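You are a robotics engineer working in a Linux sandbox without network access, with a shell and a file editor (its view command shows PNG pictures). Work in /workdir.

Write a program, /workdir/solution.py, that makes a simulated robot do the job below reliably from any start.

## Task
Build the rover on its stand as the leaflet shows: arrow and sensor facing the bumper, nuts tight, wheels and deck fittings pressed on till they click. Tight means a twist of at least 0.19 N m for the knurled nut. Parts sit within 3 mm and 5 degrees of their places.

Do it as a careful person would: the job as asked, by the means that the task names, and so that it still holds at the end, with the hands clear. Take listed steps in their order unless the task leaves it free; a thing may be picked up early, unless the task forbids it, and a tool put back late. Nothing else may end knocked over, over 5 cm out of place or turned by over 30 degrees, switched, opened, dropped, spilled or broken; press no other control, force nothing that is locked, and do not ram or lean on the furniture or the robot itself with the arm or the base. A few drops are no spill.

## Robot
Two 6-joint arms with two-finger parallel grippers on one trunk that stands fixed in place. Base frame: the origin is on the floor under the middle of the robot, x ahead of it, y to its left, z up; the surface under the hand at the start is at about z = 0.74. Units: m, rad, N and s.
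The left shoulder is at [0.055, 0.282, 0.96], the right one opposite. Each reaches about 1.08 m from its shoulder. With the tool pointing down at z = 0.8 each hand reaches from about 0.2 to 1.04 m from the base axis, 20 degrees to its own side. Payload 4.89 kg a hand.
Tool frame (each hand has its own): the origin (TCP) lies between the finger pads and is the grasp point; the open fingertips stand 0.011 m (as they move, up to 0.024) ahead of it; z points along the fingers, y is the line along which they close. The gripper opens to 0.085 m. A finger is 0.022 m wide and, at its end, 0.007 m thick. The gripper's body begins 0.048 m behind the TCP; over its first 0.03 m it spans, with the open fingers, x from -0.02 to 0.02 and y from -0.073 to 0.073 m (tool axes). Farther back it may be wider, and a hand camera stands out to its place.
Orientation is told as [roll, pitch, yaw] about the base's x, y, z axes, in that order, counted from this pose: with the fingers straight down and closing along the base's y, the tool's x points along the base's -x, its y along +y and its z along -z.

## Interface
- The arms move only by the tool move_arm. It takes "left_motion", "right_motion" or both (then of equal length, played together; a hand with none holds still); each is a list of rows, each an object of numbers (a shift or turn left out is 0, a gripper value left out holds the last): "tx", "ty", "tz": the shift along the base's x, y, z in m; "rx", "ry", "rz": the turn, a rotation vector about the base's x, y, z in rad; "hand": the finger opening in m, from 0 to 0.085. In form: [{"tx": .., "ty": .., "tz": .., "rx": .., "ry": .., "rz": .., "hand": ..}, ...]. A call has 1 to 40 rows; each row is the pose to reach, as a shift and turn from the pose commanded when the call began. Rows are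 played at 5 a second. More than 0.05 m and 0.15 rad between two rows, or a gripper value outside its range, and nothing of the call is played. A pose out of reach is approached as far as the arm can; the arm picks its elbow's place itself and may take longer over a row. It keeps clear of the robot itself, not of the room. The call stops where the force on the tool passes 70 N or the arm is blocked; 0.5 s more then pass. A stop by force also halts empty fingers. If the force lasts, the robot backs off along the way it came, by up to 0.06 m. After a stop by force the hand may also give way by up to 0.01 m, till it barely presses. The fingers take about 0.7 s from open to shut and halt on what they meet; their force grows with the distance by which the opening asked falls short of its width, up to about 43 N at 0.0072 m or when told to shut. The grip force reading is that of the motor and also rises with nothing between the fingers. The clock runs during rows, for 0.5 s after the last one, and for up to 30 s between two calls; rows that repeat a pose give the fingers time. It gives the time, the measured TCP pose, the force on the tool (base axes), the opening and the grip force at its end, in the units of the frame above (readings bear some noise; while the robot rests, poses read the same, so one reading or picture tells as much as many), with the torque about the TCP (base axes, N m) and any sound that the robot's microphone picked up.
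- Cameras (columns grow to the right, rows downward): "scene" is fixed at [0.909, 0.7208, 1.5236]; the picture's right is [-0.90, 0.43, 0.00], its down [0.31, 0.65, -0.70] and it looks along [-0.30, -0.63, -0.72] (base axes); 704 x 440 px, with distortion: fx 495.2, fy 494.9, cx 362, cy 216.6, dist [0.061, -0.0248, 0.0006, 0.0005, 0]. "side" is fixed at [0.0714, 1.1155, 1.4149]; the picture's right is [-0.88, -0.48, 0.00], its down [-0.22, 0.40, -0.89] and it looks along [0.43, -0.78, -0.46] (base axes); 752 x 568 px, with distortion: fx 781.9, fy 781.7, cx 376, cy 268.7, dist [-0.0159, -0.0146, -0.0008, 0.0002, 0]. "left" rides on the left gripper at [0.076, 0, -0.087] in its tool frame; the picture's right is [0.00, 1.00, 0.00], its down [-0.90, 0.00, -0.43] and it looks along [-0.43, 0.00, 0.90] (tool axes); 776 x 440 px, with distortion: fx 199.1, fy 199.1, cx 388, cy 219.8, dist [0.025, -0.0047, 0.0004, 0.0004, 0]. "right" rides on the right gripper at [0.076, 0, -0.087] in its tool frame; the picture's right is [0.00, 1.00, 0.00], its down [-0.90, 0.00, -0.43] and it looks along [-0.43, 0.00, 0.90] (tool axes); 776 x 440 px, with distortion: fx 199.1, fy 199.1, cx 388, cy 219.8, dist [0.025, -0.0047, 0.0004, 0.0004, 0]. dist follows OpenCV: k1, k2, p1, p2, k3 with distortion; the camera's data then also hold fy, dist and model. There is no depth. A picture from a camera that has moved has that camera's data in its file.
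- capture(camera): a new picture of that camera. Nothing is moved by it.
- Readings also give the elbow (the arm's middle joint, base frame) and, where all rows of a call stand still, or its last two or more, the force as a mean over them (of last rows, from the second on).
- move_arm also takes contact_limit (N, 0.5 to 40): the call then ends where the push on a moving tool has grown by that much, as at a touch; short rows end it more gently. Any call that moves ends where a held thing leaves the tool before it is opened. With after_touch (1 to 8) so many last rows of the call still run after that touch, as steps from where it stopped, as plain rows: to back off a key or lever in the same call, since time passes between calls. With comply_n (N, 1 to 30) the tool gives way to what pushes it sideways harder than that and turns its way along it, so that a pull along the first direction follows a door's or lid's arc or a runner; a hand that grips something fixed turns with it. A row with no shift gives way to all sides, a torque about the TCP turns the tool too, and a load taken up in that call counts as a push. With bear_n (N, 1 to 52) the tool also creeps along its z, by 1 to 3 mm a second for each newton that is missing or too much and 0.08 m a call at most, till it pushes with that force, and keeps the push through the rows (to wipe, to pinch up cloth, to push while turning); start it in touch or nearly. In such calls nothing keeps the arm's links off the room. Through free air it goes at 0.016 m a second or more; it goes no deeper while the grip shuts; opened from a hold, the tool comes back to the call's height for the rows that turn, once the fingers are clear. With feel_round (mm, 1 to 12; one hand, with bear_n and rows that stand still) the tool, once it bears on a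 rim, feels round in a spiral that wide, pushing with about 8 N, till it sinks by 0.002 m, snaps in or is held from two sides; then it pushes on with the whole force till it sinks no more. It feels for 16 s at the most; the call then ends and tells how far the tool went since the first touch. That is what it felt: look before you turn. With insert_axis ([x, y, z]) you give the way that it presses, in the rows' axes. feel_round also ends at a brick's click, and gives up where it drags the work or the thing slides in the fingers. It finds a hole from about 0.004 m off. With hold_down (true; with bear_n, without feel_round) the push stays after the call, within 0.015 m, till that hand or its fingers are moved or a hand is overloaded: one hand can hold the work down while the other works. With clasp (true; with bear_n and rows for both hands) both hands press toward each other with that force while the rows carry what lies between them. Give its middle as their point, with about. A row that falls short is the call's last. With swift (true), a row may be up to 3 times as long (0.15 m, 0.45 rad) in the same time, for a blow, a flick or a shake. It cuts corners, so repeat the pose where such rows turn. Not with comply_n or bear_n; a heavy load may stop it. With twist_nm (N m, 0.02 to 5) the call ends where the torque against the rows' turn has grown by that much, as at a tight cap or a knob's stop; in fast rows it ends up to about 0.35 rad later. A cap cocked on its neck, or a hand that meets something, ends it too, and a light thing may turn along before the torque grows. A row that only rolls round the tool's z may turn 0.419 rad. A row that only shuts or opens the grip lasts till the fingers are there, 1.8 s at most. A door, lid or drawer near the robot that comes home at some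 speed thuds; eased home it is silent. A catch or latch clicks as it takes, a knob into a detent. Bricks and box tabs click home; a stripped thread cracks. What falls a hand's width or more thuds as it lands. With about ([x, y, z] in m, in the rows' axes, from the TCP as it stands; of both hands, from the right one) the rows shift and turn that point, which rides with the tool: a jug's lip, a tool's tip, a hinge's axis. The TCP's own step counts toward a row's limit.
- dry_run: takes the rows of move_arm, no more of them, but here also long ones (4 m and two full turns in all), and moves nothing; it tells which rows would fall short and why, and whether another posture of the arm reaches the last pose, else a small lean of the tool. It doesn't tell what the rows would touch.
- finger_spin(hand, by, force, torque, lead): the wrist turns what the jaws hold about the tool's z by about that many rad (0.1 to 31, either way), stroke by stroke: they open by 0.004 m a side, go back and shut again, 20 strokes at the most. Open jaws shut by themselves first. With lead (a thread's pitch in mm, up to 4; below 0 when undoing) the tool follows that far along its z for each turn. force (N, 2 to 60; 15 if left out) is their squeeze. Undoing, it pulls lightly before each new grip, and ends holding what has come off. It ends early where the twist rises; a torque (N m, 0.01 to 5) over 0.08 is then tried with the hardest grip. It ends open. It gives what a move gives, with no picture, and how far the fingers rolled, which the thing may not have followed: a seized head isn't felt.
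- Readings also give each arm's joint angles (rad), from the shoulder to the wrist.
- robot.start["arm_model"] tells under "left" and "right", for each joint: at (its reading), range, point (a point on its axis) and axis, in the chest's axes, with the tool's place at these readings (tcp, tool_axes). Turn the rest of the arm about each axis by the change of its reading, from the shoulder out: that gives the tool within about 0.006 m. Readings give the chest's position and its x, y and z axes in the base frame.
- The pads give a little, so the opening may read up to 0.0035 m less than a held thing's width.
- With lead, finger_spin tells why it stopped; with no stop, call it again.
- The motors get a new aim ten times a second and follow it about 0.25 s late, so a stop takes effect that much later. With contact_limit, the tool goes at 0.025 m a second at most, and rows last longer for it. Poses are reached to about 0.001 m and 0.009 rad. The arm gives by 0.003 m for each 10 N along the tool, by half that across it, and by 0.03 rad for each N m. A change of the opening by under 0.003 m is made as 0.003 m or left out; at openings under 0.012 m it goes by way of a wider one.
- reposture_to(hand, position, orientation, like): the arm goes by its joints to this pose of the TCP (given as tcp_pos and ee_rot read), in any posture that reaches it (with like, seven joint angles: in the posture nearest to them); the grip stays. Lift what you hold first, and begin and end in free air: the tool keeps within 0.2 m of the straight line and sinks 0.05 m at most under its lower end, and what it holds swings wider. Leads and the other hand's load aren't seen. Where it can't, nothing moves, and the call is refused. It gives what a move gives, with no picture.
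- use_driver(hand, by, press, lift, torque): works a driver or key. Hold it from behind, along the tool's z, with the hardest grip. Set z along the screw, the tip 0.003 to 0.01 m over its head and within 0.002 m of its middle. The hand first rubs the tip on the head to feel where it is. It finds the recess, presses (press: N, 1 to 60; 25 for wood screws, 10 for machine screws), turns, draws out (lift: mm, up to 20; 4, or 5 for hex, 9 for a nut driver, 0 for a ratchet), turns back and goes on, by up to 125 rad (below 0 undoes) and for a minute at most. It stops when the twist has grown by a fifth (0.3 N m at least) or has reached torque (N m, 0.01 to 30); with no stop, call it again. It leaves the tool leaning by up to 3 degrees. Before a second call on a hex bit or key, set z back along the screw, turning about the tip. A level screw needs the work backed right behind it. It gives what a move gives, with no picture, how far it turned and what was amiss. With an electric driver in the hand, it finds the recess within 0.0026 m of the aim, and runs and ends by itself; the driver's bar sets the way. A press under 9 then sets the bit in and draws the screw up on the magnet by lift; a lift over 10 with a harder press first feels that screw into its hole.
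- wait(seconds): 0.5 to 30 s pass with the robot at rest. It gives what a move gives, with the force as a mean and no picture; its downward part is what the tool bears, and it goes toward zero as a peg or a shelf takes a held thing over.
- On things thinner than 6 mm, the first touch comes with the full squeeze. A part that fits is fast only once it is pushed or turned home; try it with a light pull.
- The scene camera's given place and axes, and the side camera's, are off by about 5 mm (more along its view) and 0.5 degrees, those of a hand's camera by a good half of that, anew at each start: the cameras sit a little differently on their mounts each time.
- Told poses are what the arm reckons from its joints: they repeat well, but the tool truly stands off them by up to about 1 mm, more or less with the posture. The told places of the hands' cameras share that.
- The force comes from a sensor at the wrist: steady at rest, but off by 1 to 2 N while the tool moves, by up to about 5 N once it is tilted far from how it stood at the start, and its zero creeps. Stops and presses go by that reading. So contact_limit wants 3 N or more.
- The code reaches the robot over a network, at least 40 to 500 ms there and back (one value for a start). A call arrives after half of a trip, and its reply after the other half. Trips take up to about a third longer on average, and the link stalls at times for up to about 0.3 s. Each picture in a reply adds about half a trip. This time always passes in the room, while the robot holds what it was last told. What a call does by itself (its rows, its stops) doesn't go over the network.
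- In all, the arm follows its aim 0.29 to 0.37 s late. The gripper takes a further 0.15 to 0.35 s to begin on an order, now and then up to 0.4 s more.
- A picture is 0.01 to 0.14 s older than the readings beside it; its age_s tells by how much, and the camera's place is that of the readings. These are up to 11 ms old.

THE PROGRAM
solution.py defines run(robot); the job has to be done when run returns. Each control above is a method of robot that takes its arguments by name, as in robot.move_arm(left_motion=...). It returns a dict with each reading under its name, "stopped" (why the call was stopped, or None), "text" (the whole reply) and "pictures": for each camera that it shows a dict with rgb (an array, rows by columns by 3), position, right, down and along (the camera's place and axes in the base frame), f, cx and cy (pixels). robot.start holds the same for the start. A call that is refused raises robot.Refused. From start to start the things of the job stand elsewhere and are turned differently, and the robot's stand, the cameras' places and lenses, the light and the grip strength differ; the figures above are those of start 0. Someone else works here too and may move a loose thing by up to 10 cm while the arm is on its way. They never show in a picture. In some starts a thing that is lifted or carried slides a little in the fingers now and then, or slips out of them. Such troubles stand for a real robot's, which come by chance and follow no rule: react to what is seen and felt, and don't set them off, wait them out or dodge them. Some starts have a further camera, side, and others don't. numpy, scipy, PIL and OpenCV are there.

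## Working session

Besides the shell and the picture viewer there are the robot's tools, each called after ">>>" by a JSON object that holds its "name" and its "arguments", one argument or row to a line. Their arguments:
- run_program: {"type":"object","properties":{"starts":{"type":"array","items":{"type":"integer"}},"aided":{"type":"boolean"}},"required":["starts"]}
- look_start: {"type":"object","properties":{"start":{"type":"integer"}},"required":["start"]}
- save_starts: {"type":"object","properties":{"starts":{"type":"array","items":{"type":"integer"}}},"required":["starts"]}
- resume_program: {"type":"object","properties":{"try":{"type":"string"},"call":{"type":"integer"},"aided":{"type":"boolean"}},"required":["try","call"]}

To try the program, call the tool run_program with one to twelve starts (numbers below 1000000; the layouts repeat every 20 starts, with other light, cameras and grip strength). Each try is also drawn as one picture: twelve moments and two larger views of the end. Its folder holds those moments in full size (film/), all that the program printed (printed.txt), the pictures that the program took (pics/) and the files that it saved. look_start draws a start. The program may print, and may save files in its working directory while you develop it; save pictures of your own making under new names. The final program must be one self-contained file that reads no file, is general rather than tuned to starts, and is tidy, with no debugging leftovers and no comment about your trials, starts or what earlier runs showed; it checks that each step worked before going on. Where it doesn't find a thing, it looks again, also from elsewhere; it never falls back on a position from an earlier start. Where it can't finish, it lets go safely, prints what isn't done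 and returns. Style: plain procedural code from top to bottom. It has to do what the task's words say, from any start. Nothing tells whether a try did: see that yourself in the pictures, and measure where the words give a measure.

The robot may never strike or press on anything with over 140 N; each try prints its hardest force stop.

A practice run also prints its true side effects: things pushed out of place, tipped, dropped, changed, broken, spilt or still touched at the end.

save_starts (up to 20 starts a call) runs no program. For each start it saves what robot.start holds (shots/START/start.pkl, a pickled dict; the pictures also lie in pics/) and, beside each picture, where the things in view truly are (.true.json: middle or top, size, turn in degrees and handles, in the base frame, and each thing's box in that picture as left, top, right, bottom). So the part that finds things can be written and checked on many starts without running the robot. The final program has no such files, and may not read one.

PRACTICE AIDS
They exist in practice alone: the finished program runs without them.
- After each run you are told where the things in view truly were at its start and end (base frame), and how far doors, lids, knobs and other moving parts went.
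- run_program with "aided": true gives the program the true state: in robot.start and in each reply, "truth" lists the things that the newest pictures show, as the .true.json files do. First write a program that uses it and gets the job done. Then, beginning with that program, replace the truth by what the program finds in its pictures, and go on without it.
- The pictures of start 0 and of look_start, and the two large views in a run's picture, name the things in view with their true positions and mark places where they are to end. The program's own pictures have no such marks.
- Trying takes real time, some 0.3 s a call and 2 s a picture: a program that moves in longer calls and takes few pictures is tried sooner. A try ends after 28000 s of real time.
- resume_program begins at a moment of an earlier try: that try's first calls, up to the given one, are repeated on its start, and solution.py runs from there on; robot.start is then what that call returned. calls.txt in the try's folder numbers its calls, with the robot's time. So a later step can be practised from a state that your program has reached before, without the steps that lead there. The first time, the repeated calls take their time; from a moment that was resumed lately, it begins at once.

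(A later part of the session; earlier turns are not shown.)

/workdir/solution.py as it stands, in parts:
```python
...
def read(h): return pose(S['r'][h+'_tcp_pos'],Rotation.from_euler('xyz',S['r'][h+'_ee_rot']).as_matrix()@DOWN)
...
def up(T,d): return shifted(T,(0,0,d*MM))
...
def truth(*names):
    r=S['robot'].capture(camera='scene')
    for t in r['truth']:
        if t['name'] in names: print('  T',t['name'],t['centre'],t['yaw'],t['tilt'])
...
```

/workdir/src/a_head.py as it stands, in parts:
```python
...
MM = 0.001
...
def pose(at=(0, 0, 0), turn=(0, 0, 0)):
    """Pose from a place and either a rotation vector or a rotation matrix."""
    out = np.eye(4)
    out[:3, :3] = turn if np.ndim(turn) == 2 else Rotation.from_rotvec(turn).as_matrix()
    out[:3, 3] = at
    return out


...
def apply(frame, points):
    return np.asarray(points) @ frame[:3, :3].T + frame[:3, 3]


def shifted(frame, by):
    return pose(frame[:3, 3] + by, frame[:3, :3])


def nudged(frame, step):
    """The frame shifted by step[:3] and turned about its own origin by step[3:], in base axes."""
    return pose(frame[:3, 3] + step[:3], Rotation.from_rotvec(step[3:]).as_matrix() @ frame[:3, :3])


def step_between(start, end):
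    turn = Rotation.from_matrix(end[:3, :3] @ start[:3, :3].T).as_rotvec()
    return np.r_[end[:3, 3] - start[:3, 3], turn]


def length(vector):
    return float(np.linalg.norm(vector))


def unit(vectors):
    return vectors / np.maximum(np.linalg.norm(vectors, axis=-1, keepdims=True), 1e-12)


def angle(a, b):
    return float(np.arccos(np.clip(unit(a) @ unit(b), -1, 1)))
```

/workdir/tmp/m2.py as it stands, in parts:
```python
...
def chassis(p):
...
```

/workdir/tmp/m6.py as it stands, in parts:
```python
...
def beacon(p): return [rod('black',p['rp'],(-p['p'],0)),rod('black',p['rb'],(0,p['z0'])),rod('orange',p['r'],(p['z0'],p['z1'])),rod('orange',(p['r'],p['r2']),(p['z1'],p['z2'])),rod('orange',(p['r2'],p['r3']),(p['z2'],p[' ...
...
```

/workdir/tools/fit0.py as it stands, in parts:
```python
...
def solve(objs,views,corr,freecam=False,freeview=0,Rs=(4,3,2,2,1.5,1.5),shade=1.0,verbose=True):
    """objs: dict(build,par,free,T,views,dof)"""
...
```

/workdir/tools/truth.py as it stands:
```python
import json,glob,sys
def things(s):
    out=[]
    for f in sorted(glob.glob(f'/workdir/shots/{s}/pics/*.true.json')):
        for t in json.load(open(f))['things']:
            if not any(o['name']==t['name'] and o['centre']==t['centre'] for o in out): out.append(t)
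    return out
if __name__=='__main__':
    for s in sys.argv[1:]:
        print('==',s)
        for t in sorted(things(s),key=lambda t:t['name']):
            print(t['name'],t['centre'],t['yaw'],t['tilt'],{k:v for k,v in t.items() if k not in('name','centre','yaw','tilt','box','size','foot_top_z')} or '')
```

>>> {"name": "resume_program", "arguments": {
  "try": "009_start6",
  "call": 292,
  "aided": true
}}

```text
start 6: the program ran to its end; ended at 753 s after 141 calls; force stops 0; side effects: none; picture: runs/010_start6/film.png
truly, at the start (base frame, m): gear motor middle [0.6, 0.29, 0.762], turned -85.0 degrees; gear motor middle [0.685, 0.299, 0.762], turned -85.0 degrees; gear motor middle [0.62, -0.041, 0.762], turned -90.0 degrees; gear motor middle [0.705, -0.041, 0.762], turned -90.0 degrees; battery pack middle [0.572, 0.49, 0.761], turned 117.0 degrees; top deck middle [0.754, 0.355, 0.762], turned 6.0 degrees; rover wheel middle [0.589, 0.388, 0.777], turned -174.0 degrees; rover wheel middle [0.674, 0.397, 0.777], turned -174.0 degrees; rover wheel middle [0.619, -0.14, 0.777], turned 0.0 degrees; rover wheel middle [0.706, -0.14, 0.777], turned 180.0 degrees; knurled nut middle [0.698, -0.193, 0.756], turned 118.0 degrees; knurled nut middle [0.621, -0.294, 0.751], turned 48.0 degrees; controller board middle [0.756, 0.001, 0.763], turned 175.0 degrees; range sensor middle [0.786, -0.123, 0.787], turned -90.0 degrees; stub antenna middle [0.788, -0.19, 0.794], turned -90.0 degrees; signal beacon middle [0.861, -0.286, 0.749], turned -17.0 degrees
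truly, at the end (base frame, m): gear motor middle [0.598, 0.175, 0.779], turned 95.0 degrees; gear motor middle [0.704, 0.175, 0.779], turned 95.0 degrees; gear motor middle [0.597, 0.1, 0.779], turned 85.0 degrees; gear motor middle [0.703, 0.1, 0.779], turned 85.0 degrees; battery pack middle [0.65, 0.138, 0.778], turned 90.0 degrees; top deck middle [0.651, 0.137, 0.796], turned -90.0 degrees; rover wheel middle [0.598, 0.207, 0.779], turned 180.0 degrees; rover wheel middle [0.704, 0.207, 0.779], turned 180.0 degrees; rover wheel middle [0.597, 0.068, 0.779], turned 0.0 degrees; rover wheel middle [0.704, 0.068, 0.779], turned -180.0 degrees; knurled nut middle [0.572, 0.138, 0.808], turned -6.0 degrees; knurled nut middle [0.728, 0.138, 0.808], turned 40.0 degrees; controller board middle [0.756, 0.001, 0.763], turned 175.0 degrees; range sensor middle [0.785, -0.123, 0.787], turned -90.0 degrees; stub antenna middle [0.788, -0.19, 0.794], turned -90.0 degrees; signal beacon middle [0.861, -0.286, 0.749], turned -17.0 degrees
board t 648.9 at [734.09  -9.3  804.77]  F [0.2, -0.3, -0.7] M [0.06, 0.04, 0.01] w 0.0 27.6 | 
lifted t 650.6 at [733.89  -9.5  824.27]  F [0.3, -0.6, -0.9] M [0.08, 0.04, 0.01] w 0.0 27.4 | 
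board 12:132.1/-0.7 11:130.8/-0.6 10:129.9/-0.7 9:128.9/-0.7 8:127.8/-0.7 7:126.7/-0.6 6:125.9/-0.6 5:124.9/-0.7 4:123.9/-0.8 3:122.7/-0.7 2:121.9/-0.7 1:120.7/-0.5 0:119.7/-0.1 -1:118.7/-0.5 -2:117.8/-0.8 -3:116.6/-0.8 -4:115.6/-0.7 -5:114.7/-0.7 -6:113.6/-0.5 -7:112.7/-0.7 -8:111.6/-1.0 -9:110.5/-0.9 -10:109.7/-0.7 -11:108.6/-0.7 -12:107.5/-0.7 -13:107.5/-0.6 [0.3, -0.7, -0.6] [0.1, 0.04, 0.02] ['stopped', 'text', 't', 'chest position', 'chest axes', 'truth', 'pictures']
sensor t 685.3 at [741.11 -21.26 926.34]  F [0.6, 0.4, -0.8] M [-0.06, 0.09, 0.01] w 0.0 27.8 | 
lifted t 686.9 at [740.91 -21.06 946.84]  F [0.4, -0.3, -1.6] M [0.03, 0.05, -0.02] w 0.0 27.4 | 
sensor 12:213.2/-1.1 11:212.1/-1.0 10:211.2/-1.0 9:210.1/-0.8 8:209.3/-0.8 7:208.4/-0.4 6:207.3/-0.5 5:206.3/-0.6 4:205.4/-0.8 3:204.5/-0.7 2:203.5/-0.7 1:202.4/-0.8 0:201.4/-0.7 -1:200.5/-0.6 -2:199.7/-0.7 -3:198.6/-0.5 -4:197.7/-0.7 -5:196.7/-0.7 -6:195.7/-0.7 -7:194.6/-0.7 -8:193.5/-0.7 -9:192.5/-0.7 -10:191.4/-0.8 -11:190.8/-0.8 -12:189.7/-1.0 -13:188.4/-0.9 [0.6, -0.7, -0.9] [0.1, 0.07, 0.01] ['stopped', 'text', 't', 'chest position', 'chest axes', 'truth', 'pictures']
antenna t 721.7 at [ 747.7   -31.94 1046.39]  F [0.3, -0.1, -0.6] M [-0.01, 0.04, 0.0] w 0.0 25.4 | 
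lifted t 723.4 at [ 747.7   -31.74 1066.19]  F [0.7, -0.3, -1.7] M [0.02, 0.09, 0.0] w 0.0 24.9 | 
antenna 12:300.2/-1.4 11:299.3/-0.9 10:298.3/-1.2 9:297.4/-0.9 8:296.5/-1.0 7:295.6/-1.3 6:294.1/-1.1 5:293.3/-0.7 4:292.5/-0.7 3:291.5/-0.7 2:290.6/-1.1 1:289.7/-1.0 0:288.5/-0.7 -1:287.8/-0.9 -2:286.6/-1.1 -3:285.3/-0.8 -4:284.8/-1.0 -5:283.5/-0.8 -6:282.5/-0.6 -7:281.6/-0.9 -8:280.6/-1.1 -9:279.8/-1.0 -10:278.7/-1.0 -11:277.7/-0.9 -12:276.8/-1.2 -13:275.8/-1.0 [0.6, -0.3, -1.0] [0.03, 0.07, 0.01] ['stopped', 'text', 't', 'chest position', 'chest axes', 'truth', 'pictures']
  T top deck [0.651, 0.137, 0.796] -90.0 0
  T controller board [0.756, 0.001, 0.763] 175.0 5
  T range sensor [0.785, -0.123, 0.787] -90.0 0
  T stub antenna [0.788, -0.19, 0.794] -90.0 0
```

```bash
cd /workdir
cat > src/b_shapes.py <<'E'
# ---------------------------------------------------------------- shapes (given in mm)

def solid(colour, low, high, is_round=False):
    """A convex solid between two rings of corners: its planes and its edges."""
    low, high = np.array(low, float) * MM, np.array(high, float) * MM
    n = len(low)
    this, following = np.arange(n), np.roll(np.arange(n), -1)
    middle = (low.mean(0) + high.mean(0)) / 2
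    cap = np.cross(low[1] - low[0], low[2] - low[1])
    normals = unit(np.vstack([np.cross(low[following] - low, high - low), cap, cap]))
    anchors = np.vstack([low, low[0], high[0]])
    normals *= np.sign(((anchors - middle) * normals).sum(1))[:, None]
    return {"colour": colour, "normals": normals, "offsets": (normals * anchors).sum(1),
            "corners": np.vstack([low, high]),
            "starts": np.vstack([low, high, low[following]]),
            "ends": np.vstack([low[following], high[following], high[following]]),
            "faces": np.c_[np.tile(this, 3), np.r_[np.full(n, n), np.full(n, n + 1), following]],
            "smooth": np.r_[np.zeros(2 * n, bool), np.full(n, is_round)]}


def prism(colour, outline, span, axis=2, is_round=False, taper=1.0):
    """An outline drawn out along one axis; the outline's coordinates are the two next axes."""
    outline = np.array(outline, float)
    centre = outline.mean(0)
    rings = [np.roll(np.c_[centre + (outline - centre) * scale, np.full(len(outline), level)], axis - 2, 1)
             for scale, level in zip((1.0, taper), span)]
    return solid(colour, *rings, is_round)


def box(colour, *spans):
    """A box from three spans; a single number stands for a span of that much to either side."""
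    x, y, z = [(-span, span) if np.isscalar(span) else span for span in spans]
    return prism(colour, [(x[0], y[0]), (x[1], y[0]), (x[1], y[1]), (x[0], y[1])], z)


def rod(colour, radius, span, at=(0, 0), axis=2, end_radius=None):
    turns = np.linspace(0, 2 * np.pi, 12 if radius < 5 else 20 if radius < 15 else 36, endpoint=False)
    outline = at + np.c_[np.cos(turns), np.sin(turns)] * radius / np.cos(turns[1] / 2) ** 0.5
    return prism(colour, outline, span, axis, True, (end_radius or radius) / radius)


def depths(shape, points):
    """How far each point lies outside each solid of the shape (below 0: inside)."""
    return np.maximum.reduceat(points @ shape["normals"].T - shape["offsets"], shape["first"], 1)


def skin_points(part, spacing):
    """Points spread over the faces of one solid, with their normals."""
    points, normals = [], []
    for normal, offset in zip(part["normals"], part["offsets"]):
        corners = part["corners"][np.abs(part["corners"] @ normal - offset) < 1e-6]
        along = unit(corners[1] - corners[0])
        axes = np.array([along, np.cross(normal, along)])
        flat = corners @ axes.T
        lines = []
        for low, high in zip(flat.min(0), flat.max(0)):
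            count = int((high - low) / spacing + 0.5) or 1
            lines.append(low + (high - low) * (np.arange(count) + 0.5) / count)
        grid = np.stack(np.meshgrid(*lines), -1).reshape(-1, 2) @ axes + normal * offset
        grid = grid[(grid @ part["normals"].T - part["offsets"]).max(1) < 1e-6]
        points.append(grid)
        normals.append(np.tile(normal, (len(grid), 1)))
    return np.vstack(points), np.vstack(normals)


def make_shape(solids, spacing=2.0):
    """Join solids into one shape with points on its edges and on its skin."""
    def joined(key):
        return np.concatenate([part[key] for part in solids])

    first = np.cumsum([0] + [len(part["offsets"]) for part in solids])[:-1]
    starts, runs = joined("starts"), joined("ends") - joined("starts")
    counts = np.maximum(1, np.round(np.linalg.norm(runs, axis=1) / (spacing * MM))).astype(int)
    edge = np.repeat(np.arange(len(starts)), counts)
    share = np.concatenate([(np.arange(count) + 0.5) / count for count in counts])
    corners = joined("corners")
    centre = (corners.min(0) + corners.max(0)) / 2
    shape = {"solids": solids, "normals": joined("normals"), "offsets": joined("offsets"), "first": first,
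             "colours": np.array([part["colour"] for part in solids]), "corners": corners, "centre": centre,
             "radius": np.linalg.norm(corners - centre, axis=1).max(),
             "edge points": starts[edge] + runs[edge] * share[:, None], "edge ways": unit(runs)[edge],
             "edge faces": np.vstack([part["faces"] + at for part, at in zip(solids, first)])[edge],
             "edge smooth": joined("smooth")[edge],
             "edge solid": np.repeat(np.arange(len(solids)), [len(part["starts"]) for part in solids])[edge]}
    skins = [skin_points(part, 1.5 * spacing * MM) for part in solids]
    points, normals = (np.vstack(column) for column in zip(*skins))
    colours = np.repeat(shape["colours"], [len(skin[0]) for skin in skins])
    outer = depths(shape, points + normals * 0.02 * MM).min(1) > 0
    shape.update({"skin": points[outer], "skin normals": normals[outer], "skin colours": colours[outer]})
    return shape


def cast(shape, origins, ways):
    """Where rays first meet the shape (in lengths of their ways; inf for a miss), and on which solid."""
    slope = ways @ shape["normals"].T
    slope[np.abs(slope) < 1e-12] = 1e-12
    reach = (shape["offsets"] - origins @ shape["normals"].T) / slope
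    enter = np.maximum.reduceat(np.where(slope < 0, reach, -np.inf), shape["first"], -1)
    leave = np.minimum.reduceat(np.where(slope > 0, reach, np.inf), shape["first"], -1)
    enter[(enter > leave) | (leave < 0)] = np.inf
    return enter.min(-1), enter.argmin(-1)


def chassis_solids():
    """Chassis on its stand. Origin: top middle of the plate; x points away from the bumper."""
    solids = [box("red", 88, 55.2, (-3, 0)), box("black", (-98.7, -88), 49, (4, 15.2)),
              box("red", (-88, -85.4), 45, (0, 12)), box("black", 88.6, 41.7, (-25, -3))]
    for end in (1, -1):
        axle, post = end * 53.5, (end * 78, 0)
        solids += [rod("steel", 6, (0, 27), post), rod("steel", 3, (27, 41.3), post),
                   rod("steel", 3, (41.3, 44.5), post, end_radius=2),
                   box("red", (axle - 16.5, axle + 16.5), 2.8, (0, 11)),
                   box("red", (end * 16.7, end * 19.3), 10, (0, 6)),
                   box("red", 10, (end * 36, end * 38.6), (0, 6)),
                   box("black", 15.2, (end * 55.3, end * 61.2), (-25, 0))]
        for side in (1, -1):
            solids.append(box("red", (axle - 16.4, axle + 16.4), (side * 53.3, side * 55.8), (0, 7.8)))
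            solids += [box("red", (axle + wall * 13.8, axle + wall * 16.4), (side * 29, side * 53.3), (0, 7.8))
                       for wall in (1, -1)]
    return solids


def deck_solids():
    """Origin: middle of the top face; the arrow points along -x."""
    face = (-0.5, 0.05)
    return [box("white", 88.1, 28.1, (-8, 0)), prism("red", [(-53.4, -10), (-53.4, 10), (-64.7, 0)], face),
            rod("black", 3.2, face, (78, 0)), rod("black", 3.2, face, (-78, 0)),
            rod("black", 2.9, face, (44, 17)), rod("black", 4.9, face, (44, -15)),
            box("black", (12.7, 17.3), 7.9, face), box("black", (-13.3, -8.7), 15.9, face),
            box("black", (-45, -35), 5, face)]


def tray_solids(has_holder):
    """Origin: on the tray, between the outer faces of its two gearboxes; y points the shafts' way."""
    if not has_holder:
        return [box("card", (-82, 165), (-68, 232), (-8.7, 0))]
    return [box("card", (-160, 84), (-55, 221), (-8.7, 0)), box("card", (-147, -102), (-47, 212), (0, 10))]


SHAPES = {
    "chassis": make_shape(chassis_solids(), 3),
    "deck": make_shape(deck_solids()),
    "left tray": make_shape(tray_solids(False), 6),
    "right tray": make_shape(tray_solids(True), 6),
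    # Motor and wheel: y is the axle, pointing away from the rover.
    "motor": make_shape([box("yellow", 12.7, (-21, 0), 12.7), rod("steel", 12.6, (-43.6, -21), axis=1),
                         rod("black", 12.4, (-47.5, -43.6), axis=1), rod("brass", 4, (0, 7), axis=1),
                         rod("steel", 2.3, (7, 17), axis=1), rod("steel", 2.3, (17, 20.5), axis=1, end_radius=0.8)]),
    "wheel": make_shape([rod("black", 27.7, (-8.6, 8.6), axis=1), rod("white", 19, (-9, 9), axis=1),
                         rod("blue", 8.6, (9, 10.3), axis=1), rod("black", 2.7, (-9.05, -8), axis=1)], 3),
    "battery": make_shape([box("blue", 15.5, 34.5, 12.2)], 3),
    "nut": make_shape([rod("brass", 12.3, (-7.3, 7.3)), rod("black", 3.2, (-7.35, 7.35))]),
    # Deck fittings: the origin comes to lie on the deck's top, z points up.
    "board": make_shape([box("black", 18.1, 24.1, (0, 10)), box("green", 18.1, 24.1, (10, 11.6)),
                         box("steel", (-5.8, 6.2), (11.5, 24.8), (11.6, 17.6)),
                         box("black", (-5.9, 6.5), (-9, 3.4), (11.6, 12.6)),
                         rod("steel", 2.8, (11.6, 16.5), (-9.7, -16.8)), rod("steel", 2.8, (11.6, 16.5), (-2.6, -16.8)),
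                         box("black", (11, 15), 7.5, (-7.5, 0)), box("black", (-15, -11), 15.5, (-7.5, 0))]),
    "sensor": make_shape([box("teal", 7.7, 7.7, (0, 42.5)), box("teal", (-5.8, 8.7), 22.6, (42.5, 64.6)),
                          box("teal", 4.6, 4.6, (-7.5, 0))]
                         + [rod(colour, radius, span, (side * 12, 53.6), axis=0) for side in (1, -1)
                            for colour, radius, span in (("steel", 8, (-13.9, -5.8)), ("black", 6.3, (-14, -13)))]),
    "antenna": make_shape([rod("black", 6.3, (0, 24)), rod("black", 3.8, (24, 78.5), end_radius=2.6),
                           rod("black", 2.7, (-7.5, 0))]),
    "beacon": make_shape([rod("black", 4.6, (-7, 0)), rod("black", 9.3, (0, 5.4)), rod("orange", 9.1, (5.4, 22.5)),
                          rod("orange", 9.1, (22.5, 25.7), end_radius=7),
                          rod("orange", 7, (25.7, 28.3), end_radius=3)]),
}


def fingertip(opening):
    """How far the fingertips stand ahead of the TCP; the fingers swing forward as they shut."""
    return np.sqrt(0.0575 ** 2 - (opening / 2 - 0.0055) ** 2) - 0.033


def gripper_shape(opening, whole=True):
    """The gripper in its tool frame; not whole: only what its own camera can see."""
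    key = ("gripper", round(opening / MM), whole)
    if key not in SHAPES:
        half, tip = key[1] / 2, fingertip(opening) / MM
        knuckle = (63 + min(7, half * 0.3), -64 - half * 0.61)
        solids = [prism("black", [(-30, -48), (30, -48), (42, -80), (36, -97), (-36, -97), (-42, -80)], (-19, 19), 0)]
        for side in (1, -1):
            link = [(half + 2, tip - 38), (half + 13.5, tip - 38), (half + 32, tip - 47),
                    (knuckle[0], knuckle[1] + 4), (knuckle[0] - 4, knuckle[1] - 6), (8, -85)]
            link = cv2.convexHull(np.float32(link) * np.float32([side, 1]))[:, 0]
            solids += [box("black", 11, (side * half, side * (half + 7)), (tip - 38, tip)),
                       box("black", 11, (side * (half + 7), side * (half + 13.5)), (tip - 40, tip - 6.5)),
                       prism("black", link, (-19, 19), 0)]
        solids.append(rod("black", 38, (-170, -97)))
        if whole:
            solids += [box("black", (62, 99), 22, (-118, -81)), box("black", (35, 70), 10, (-128, -100)),
                       box("black", (-56, -30), 22, (-123, -81))]
        SHAPES[key] = make_shape(solids, 4)
    return SHAPES[key]


E
cat > src/c_arm.py <<'E'
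# ---------------------------------------------------------------- moving the arms

HANDS = {"left": 1, "right": -1}
DOWN = np.diag([-1.0, 1.0, -1.0])
CAMERA_MOUNT = pose((0.0763, 0, -0.0868), unit(np.array([[0, 1, 0], [-0.9028, 0, -0.4301], [-0.4301, 0, 0.9028]])).T)
OPEN = 0.085


def upright(at, spin=0.0, lean=(0, 0, 0)):
    """A tool pose: fingers down, spun about the vertical, then leaned by a rotation vector."""
    return pose(at, (Rotation.from_rotvec(lean) * Rotation.from_rotvec(Z * spin)).as_matrix() @ DOWN)


def read_tool(job, hand):
    """The tool's measured pose, in the frame that the hand's camera works in."""
    reply = job["reply"]
    turn = Rotation.from_euler("xyz", reply[hand + "_ee_rot"]).as_matrix() @ DOWN
    return pose(reply[hand + "_tcp_pos"] + job[hand]["offset"], turn)


def read_force(job, hand):
    return np.array(job["reply"][hand + "_force"])


def read_opening(job, hand):
    return job["reply"][hand + "_opening"]


def arm_frames(model, joints):
    """Points and axes of the joints, and the tool's pose, for these joint angles."""
    carried, points, axes = pose(model["chest"]), [], []
    for point, axis, change in zip(model["point"], model["axis"], joints - model["at"]):
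        points.append(apply(carried, point))
        axes.append(carried[:3, :3] @ axis)
        turn = cv2.Rodrigues(axis * change)[0]
        carried = carried @ pose(point - turn @ point, turn)
    return np.array(points), np.array(axes), carried @ pose(model["tcp"], model["tool_axes"].T)


def solve_joints(model, goal, joints):
    """Joint angles near the given ones that bring the tool to the goal, or None."""
    for _ in range(12):
        points, axes, tool = arm_frames(model, joints)
        error = step_between(tool, goal)
        if length(error) < 1e-3:
            free = model["range"][:, 1] > model["range"][:, 0]
            room = np.minimum(joints - model["range"][:, 0], model["range"][:, 1] - joints)
            bent = joints[3] > 0.3 and abs(np.sin(joints[5])) > 0.3
            return joints if bent and room[free].min() > 0.08 else None
        jacobian = np.c_[np.cross(axes, tool[:3, 3] - points), axes].T
        step = jacobian.T @ np.linalg.solve(jacobian @ jacobian.T + 1e-5 * np.eye(6), error)
        joints = joints + step * min(1.0, 0.6 / np.abs(step).max())
    return None


def spin_and_lean(model, tool):
    """Undo upright(); the spin is counted the way round that the wrist can follow."""
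    lean = unit(np.cross(-Z, tool[:3, 2])) * angle(-Z, tool[:3, 2])
    level = Rotation.from_rotvec(-lean).as_matrix() @ tool[:3, :3] @ DOWN
    out = tool[:3, 3] - 0.24 * tool[:3, 2] - model["point"][0]
    bearing = np.arctan2(out[1], out[0]) + np.sign(model["point"][0, 1]) * 0.2
    return bearing + (np.arctan2(level[1, 0], level[0, 0]) - bearing + np.pi) % (2 * np.pi) - np.pi, lean


def way_between(model, start, goal, stride=0.045, turn_stride=0.13):
    """Evenly spaced tool poses along the straight way to the goal, the goal included."""
    ends = [np.hstack([tool[:3, 3], *spin_and_lean(model, tool)]) for tool in (start, goal)]
    change = ends[1] - ends[0]
    count = int(max(length(change[:3]) / stride, (abs(change[3]) + length(change[4:])) / turn_stride)) + 1
    stages = [ends[0] + change * (i + 1) / count for i in range(count)]
    return [upright(stage[:3], stage[3], stage[4:]) for stage in stages]


def joints_at(job, hand, goal):
    """The arm's joint angles at a tool pose, or None if it is out of reach."""
    model = job[hand]["model"]
    joints = model["at"]
    for tool in way_between(model, arm_frames(model, joints)[2], goal, 0.4, 1.0):
        joints = solve_joints(model, tool, joints) if joints is not None else None
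    return joints


def rows_for(aim, tools):
    return [dict(zip(("tx", "ty", "tz", "rx", "ry", "rz"), map(float, step_between(aim, tool)))) for tool in tools]


def call(job, control, **arguments):
    """Run one control of the robot, keep its readings and count the clicks it heard."""
    job["reply"] = getattr(job["robot"], control)(**arguments)
    for line in job["reply"]["text"].splitlines():
        if line.startswith("heard"):
            job["clicks"] += line.count("snap") + line.count("click")
    return job["reply"]


def correct_aim(job, hand):
    """Keep the record of the commanded pose true to where the unloaded tool stands."""
    error = step_between(job[hand]["aim"], read_tool(job, hand))
    is_off = length(error[:3]) > 1.8 * MM or length(error[3:]) > 0.012
    job[hand]["aim"] = nudged(job[hand]["aim"], error * (1.0 if is_off else 0.25))
    return not is_off


def play(job, hand, tools, opening=None, **options):
    """Lead the tool through these poses. Returns False if it was stopped on the way."""
    arm = job[hand]
    while tools:
        rows = rows_for(arm["aim"], tools[:40])
        count = next((i for i, row in enumerate(rows) if length([row["rx"], row["ry"], row["rz"]]) > 2.4), len(rows))
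        if opening is not None:
            rows[0]["hand"], opening = float(opening), None
        start, arm["aim"] = arm["aim"], tools[count - 1]
        if call(job, "move_arm", **{hand + "_motion": rows[:count]}, **options)["stopped"]:
            line, tool = unit(arm["aim"][:3, 3] - start[:3, 3]), read_tool(job, hand)
            on_line = shifted(start, line * ((tool[:3, 3] - start[:3, 3]) @ line))
            near = np.abs(step_between(on_line, tool)).max() < 0.01
            arm["aim"] = on_line if near else tool
            return False
        tools = tools[count:]
    return True


def move(job, hand, goal, opening=None, stride=0.045):
    """Go straight to a pose in free air. Returns whether the tool is there."""
    for _ in range(3):
        if not play(job, hand, way_between(job[hand]["model"], job[hand]["aim"], goal, stride), opening):
            return False
        if correct_aim(job, hand):
            return True
    return False


def slide(job, hand, goal, stride, **options):
    """Go straight to a pose slowly, where the tool may touch something. Returns False if stopped."""
    return play(job, hand, way_between(job[hand]["model"], job[hand]["aim"], goal, stride), **options)


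def set_fingers(job, hand, opening):
    call(job, "move_arm", **{hand + "_motion": [{"hand": float(min(opening, OPEN))}]})


E
cat > tools/build.sh <<'E'
cd /workdir; cat src/[a-z]_*.py > solution.py
E
cat > tmp/survey.py <<'E'
import pickle
def run(robot):
    job={'robot':robot,'reply':robot.start,'clicks':0}; LOG=[]
    for h in HANDS:
        m={k:np.array(v,float) for k,v in robot.start['arm_model'][h].items()}; m['chest']=np.array(robot.start['chest position'])
        job[h]={'model':m,'offset':np.zeros(3)}; job[h]['aim']=read_tool(job,h)
    TR=[]
    def cap(h,tag):
        r=robot.capture(camera=h); LOG.append((tag,h,{k:v for k,v in job['reply'].items() if k not in('pictures','truth','arm_model')},r['pictures'][h])); TR[:]=[t for t in TR if not any(t['name']==u['name'] and t['centre']==u['centre'] for u in r['truth'])]+r['truth']
    def go(h,T):
        if joints_at(job,h,T) is None: print('no ik',h,T[:3,3]); return False
        if not move(job,h,T): print('short',h,T[:3,3],job['reply']['stopped'],read_tool(job,h)[:3,3]); return False
        return True
    def aim(h,t,d,tilt,spin,tag):
        T=upright((0,0,0),spin,-tilt*np.array([-np.sin(spin),np.cos(spin),0]))
        if go(h,shifted(T,t-T[:3,:3]@(np.array([-0.15,0,1])*d+CAMERA_MOUNT[:3,3]))): cap(h,tag)
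    T={}
    for t in robot.start['truth']: T.setdefault(t['name'],[]).append(np.array(t['centre']))
    A=T['stub antenna'][0]; C=np.array([A[0]-0.138,A[1]+0.33,0.775])
    for h in HANDS: cap(h,'start')
    for h,s in (('right',-1),('left',1)):
        go(h,upright((job[h]['aim'][0,3],job[h]['aim'][1,3],1.07)))
        for dx,dy in ((0,0.2),(0.2,0.2),(0.17,0.47),(-0.02,0.47)):
            if go(h,upright((C[0]+dx,C[1]+s*dy,1.07))): cap(h,'high')
        go(h,upright((0.45,C[1]+s*0.5,1.07)))
    for h,s in (('right',-1),('left',1)):
        for tilt,spin in ((0,-1.5),(0.6,-1.0),(0,0),(0.6,0),(0.6,1.0),(0,1.5)): aim(h,C,0.2,tilt,spin*s,'chassis')
        go(h,shifted(job[h]['aim'],Z*0.08))
        for dx,dy in ((0.0,0.22),(0.13,0.22),(0.13,0.42),(0,0.42)): aim(h,C+[dx,s*dy,-0.02],0.27,0,0,'mid')
        for n in (('knurled nut','controller board','range sensor','signal beacon','stub antenna') if s<0 else ('battery pack',)):
            for P in T[n]:
                P=np.r_[P[:2],0.76]
                for tilt,spin in ((0.45,-0.9),(0,0),(0.45,0.9)): aim(h,P,0.215,tilt,spin,n)
        go(h,upright((0.45,C[1]+s*0.5,1.07)))
    pickle.dump(LOG,open('log.pkl','wb')); pickle.dump((TR,robot.start['arm_model']),open('truth.pkl','wb'))
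E
cat src/a_head.py src/b_shapes.py src/c_arm.py tmp/survey.py > solution.py; time python3 -c "
exec(open('solution.py').read())
print({k:(len(s['edge points']),len(s['skin']),len(s['offsets'])) for k,s in SHAPES.items()}); g=gripper_shape(0.04); print(len(g['skin']),len(g['edge points']))"
```

```text
{'chassis': (2828, 3909, 244), 'deck': (843, 2714, 85), 'left tray': (368, 1902, 6), 'right tray': (560, 1858, 12), 'motor': (768, 609, 92), 'wheel': (744, 389, 112), 'battery': (164, 430, 6), 'nut': (328, 204, 36), 'board': (716, 811, 64), 'sensor': (728, 877, 106), 'antenna': (700, 434, 50), 'beacon': (552, 285, 102)}
2105 1898
real	0m0.917s
user	0m1.006s
sys	0m0.142s
```

>>> {"name": "run_program", "arguments": {
  "starts": [12,13,14,17],
  "aided": true
}}

```text
start 12: the program ran to its end; ended at 179 s after 108 calls; force stops 0; side effects: none; picture: runs/011_start12/film.png
truly, at the start (base frame, m): gear motor middle [0.564, 0.221, 0.762], turned -95.0 degrees; gear motor middle [0.649, 0.214, 0.762], turned -95.0 degrees; gear motor middle [0.62, -0.141, 0.762], turned -90.0 degrees; gear motor middle [0.705, -0.141, 0.762], turned -90.0 degrees; battery pack middle [0.645, 0.372, 0.761], turned 171.0 degrees; top deck middle [0.728, 0.258, 0.762], turned -4.0 degrees; rover wheel middle [0.571, 0.319, 0.777], turned 176.0 degrees; rover wheel middle [0.656, 0.313, 0.777], turned 176.0 degrees; rover wheel middle [0.619, -0.24, 0.777], turned 0.0 degrees; rover wheel middle [0.706, -0.24, 0.777], turned 180.0 degrees; knurled nut middle [0.845, -0.368, 0.752], turned 85.0 degrees; knurled nut middle [0.677, -0.311, 0.756], turned -91.0 degrees; controller board middle [0.788, -0.135, 0.764], turned -90.0 degrees; range sensor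 middle [0.821, -0.284, 0.762], turned 56.0 degrees; stub antenna middle [0.788, -0.29, 0.794], turned -90.0 degrees; signal beacon middle [0.654, -0.378, 0.758], turned 92.0 degrees
truly, at the end (base frame, m): gear motor middle [0.564, 0.221, 0.762], turned -95.0 degrees; gear motor middle [0.649, 0.214, 0.762], turned -95.0 degrees; gear motor middle [0.62, -0.141, 0.762], turned -90.0 degrees; gear motor middle [0.705, -0.141, 0.762], turned -90.0 degrees; battery pack middle [0.645, 0.372, 0.761], turned 171.0 degrees; top deck middle [0.728, 0.258, 0.762], turned -4.0 degrees; rover wheel middle [0.571, 0.319, 0.777], turned 176.0 degrees; rover wheel middle [0.656, 0.313, 0.777], turned 176.0 degrees; rover wheel middle [0.619, -0.24, 0.777], turned 0.0 degrees; rover wheel middle [0.706, -0.24, 0.777], turned 180.0 degrees; knurled nut middle [0.845, -0.368, 0.752], turned 85.0 degrees; knurled nut middle [0.677, -0.311, 0.756], turned -91.0 degrees; controller board middle [0.788, -0.135, 0.764], turned -90.0 degrees; range sensor middle [0.821, -0.284, 0.762], turned 56.0 degrees; stub antenna middle [0.788, -0.29, 0.794], turned -90.0 degrees; signal beacon middle [0.654, -0.378, 0.758], turned 92.0 degrees

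start 13: the program ran to its end; ended at 151 s after 96 calls; force stops 0; side effects: none; picture: runs/011_start13/film.png
truly, at the start (base frame, m): gear motor middle [0.706, 0.259, 0.762], turned -88.0 degrees; gear motor middle [0.791, 0.264, 0.762], turned -88.0 degrees; gear motor middle [0.72, -0.091, 0.762], turned -89.0 degrees; gear motor middle [0.805, -0.091, 0.762], turned -89.0 degrees; battery pack middle [0.701, 0.436, 0.761], turned -45.0 degrees; top deck middle [0.863, 0.317, 0.762], turned 3.0 degrees; rover wheel middle [0.699, 0.357, 0.777], turned -177.0 degrees; rover wheel middle [0.784, 0.362, 0.777], turned -177.0 degrees; rover wheel middle [0.719, -0.19, 0.777], turned 0.0 degrees; rover wheel middle [0.806, -0.19, 0.777], turned 180.0 degrees; knurled nut middle [0.713, -0.322, 0.756], turned -76.0 degrees; knurled nut middle [0.784, -0.24, 0.756], turned -145.0 degrees; controller board middle [0.946, -0.255, 0.757], turned -20.0 degrees; range sensor middle [0.671, -0.253, 0.758], turned -159.0 degrees; stub antenna middle [0.888, -0.24, 0.794], turned -90.0 degrees; signal beacon middle [0.911, -0.351, 0.749], turned -67.0 degrees
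truly, at the end (base frame, m): gear motor middle [0.706, 0.259, 0.762], turned -88.0 degrees; gear motor middle [0.791, 0.264, 0.762], turned -88.0 degrees; gear motor middle [0.72, -0.091, 0.762], turned -89.0 degrees; gear motor middle [0.805, -0.091, 0.762], turned -89.0 degrees; battery pack middle [0.701, 0.436, 0.761], turned -45.0 degrees; top deck middle [0.863, 0.317, 0.762], turned 3.0 degrees; rover wheel middle [0.699, 0.357, 0.777], turned -177.0 degrees; rover wheel middle [0.784, 0.362, 0.777], turned -177.0 degrees; rover wheel middle [0.719, -0.19, 0.777], turned 0.0 degrees; rover wheel middle [0.806, -0.19, 0.777], turned 180.0 degrees; knurled nut middle [0.713, -0.322, 0.756], turned -76.0 degrees; knurled nut middle [0.784, -0.24, 0.756], turned -145.0 degrees; controller board middle [0.946, -0.255, 0.757], turned -20.0 degrees; range sensor middle [0.671, -0.253, 0.758], turned -159.0 degrees; stub antenna middle [0.888, -0.24, 0.794], turned -90.0 degrees; signal beacon middle [0.911, -0.351, 0.749], turned -67.0 degrees
no ik right [ 0.95 -0.11  1.07]
no ik right [ 0.92 -0.38  1.07]
no ik left [0.95 0.29 1.07]
no ik left [0.92 0.56 1.07]
no ik right [ 0.9158 -0.13    0.9382]
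no ik right [ 0.99005 -0.255    0.8882 ]

start 14: the program ran to its end; ended at 186 s after 107 calls; force stops 0; side effects: none; picture: runs/011_start14/film.png
truly, at the start (base frame, m): gear motor middle [0.599, 0.297, 0.762], turned -96.0 degrees; gear motor middle [0.684, 0.291, 0.762], turned -96.0 degrees; gear motor middle [0.62, -0.041, 0.762], turned -90.0 degrees; gear motor middle [0.705, -0.041, 0.762], turned -90.0 degrees; battery pack middle [0.567, 0.446, 0.761], turned -19.0 degrees; top deck middle [0.763, 0.333, 0.762], turned -4.0 degrees; rover wheel middle [0.606, 0.396, 0.777], turned 175.0 degrees; rover wheel middle [0.691, 0.389, 0.777], turned 175.0 degrees; rover wheel middle [0.621, -0.14, 0.777], turned 180.0 degrees; rover wheel middle [0.706, -0.14, 0.777], turned 180.0 degrees; knurled nut middle [0.579, -0.294, 0.75], turned -112.0 degrees; knurled nut middle [0.657, -0.297, 0.752], turned 1.0 degrees; controller board middle [0.788, -0.035, 0.764], turned -90.0 degrees; range sensor middle [0.704, -0.28, 0.755], turned 31.0 degrees; stub antenna middle [0.788, -0.19, 0.794], turned -90.0 degrees; signal beacon middle [0.643, -0.188, 0.758], turned 165.0 degrees
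truly, at the end (base frame, m): gear motor middle [0.599, 0.297, 0.762], turned -96.0 degrees; gear motor middle [0.684, 0.291, 0.762], turned -96.0 degrees; gear motor middle [0.62, -0.041, 0.762], turned -90.0 degrees; gear motor middle [0.705, -0.041, 0.762], turned -90.0 degrees; battery pack middle [0.567, 0.446, 0.761], turned -19.0 degrees; top deck middle [0.763, 0.333, 0.762], turned -4.0 degrees; rover wheel middle [0.606, 0.396, 0.777], turned 175.0 degrees; rover wheel middle [0.691, 0.389, 0.777], turned 175.0 degrees; rover wheel middle [0.621, -0.14, 0.777], turned 180.0 degrees; rover wheel middle [0.706, -0.14, 0.777], turned 180.0 degrees; knurled nut middle [0.579, -0.294, 0.75], turned -112.0 degrees; knurled nut middle [0.657, -0.297, 0.752], turned 1.0 degrees; controller board middle [0.788, -0.035, 0.764], turned -90.0 degrees; range sensor middle [0.704, -0.28, 0.755], turned 31.0 degrees; stub antenna middle [0.788, -0.19, 0.794], turned -90.0 degrees; signal beacon middle [0.643, -0.188, 0.758], turned 165.0 degrees
no ik right [ 0.85 -0.06  1.07]

start 17: the program ran to its end; ended at 182 s after 108 calls; force stops 0; side effects: none; picture: runs/011_start17/film.png
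truly, at the start (base frame, m): gear motor middle [0.521, 0.148, 0.762], turned -97.0 degrees; gear motor middle [0.605, 0.139, 0.762], turned -97.0 degrees; gear motor middle [0.57, -0.191, 0.762], turned -90.0 degrees; gear motor middle [0.655, -0.191, 0.762], turned -90.0 degrees; battery pack middle [0.621, 0.304, 0.761], turned -110.0 degrees; top deck middle [0.685, 0.179, 0.762], turned -6.0 degrees; rover wheel middle [0.531, 0.247, 0.777], turned 173.0 degrees; rover wheel middle [0.615, 0.237, 0.777], turned 173.0 degrees; rover wheel middle [0.569, -0.29, 0.777], turned 0.0 degrees; rover wheel middle [0.656, -0.29, 0.777], turned 180.0 degrees; knurled nut middle [0.521, -0.344, 0.756], turned -74.0 degrees; knurled nut middle [0.622, -0.394, 0.756], turned 146.0 degrees; controller board middle [0.734, -0.121, 0.758], turned 102.0 degrees; range sensor middle [0.773, -0.42, 0.758], turned -44.0 degrees; stub antenna middle [0.738, -0.34, 0.794], turned -90.0 degrees; signal beacon middle [0.772, -0.242, 0.758], turned -8.0 degrees
truly, at the end (base frame, m): gear motor middle [0.521, 0.148, 0.762], turned -97.0 degrees; gear motor middle [0.605, 0.139, 0.762], turned -97.0 degrees; gear motor middle [0.57, -0.191, 0.762], turned -90.0 degrees; gear motor middle [0.655, -0.191, 0.762], turned -90.0 degrees; battery pack middle [0.621, 0.304, 0.761], turned -110.0 degrees; top deck middle [0.685, 0.179, 0.762], turned -6.0 degrees; rover wheel middle [0.531, 0.247, 0.777], turned 173.0 degrees; rover wheel middle [0.615, 0.237, 0.777], turned 173.0 degrees; rover wheel middle [0.569, -0.29, 0.777], turned 0.0 degrees; rover wheel middle [0.656, -0.29, 0.777], turned 180.0 degrees; knurled nut middle [0.521, -0.344, 0.756], turned -74.0 degrees; knurled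 nut middle [0.622, -0.394, 0.756], turned 146.0 degrees; controller board middle [0.734, -0.121, 0.758], turned 102.0 degrees; range sensor middle [0.773, -0.42, 0.758], turned -44.0 degrees; stub antenna middle [0.738, -0.34, 0.794], turned -90.0 degrees; signal beacon middle [0.772, -0.242, 0.758], turned -8.0 degrees
```

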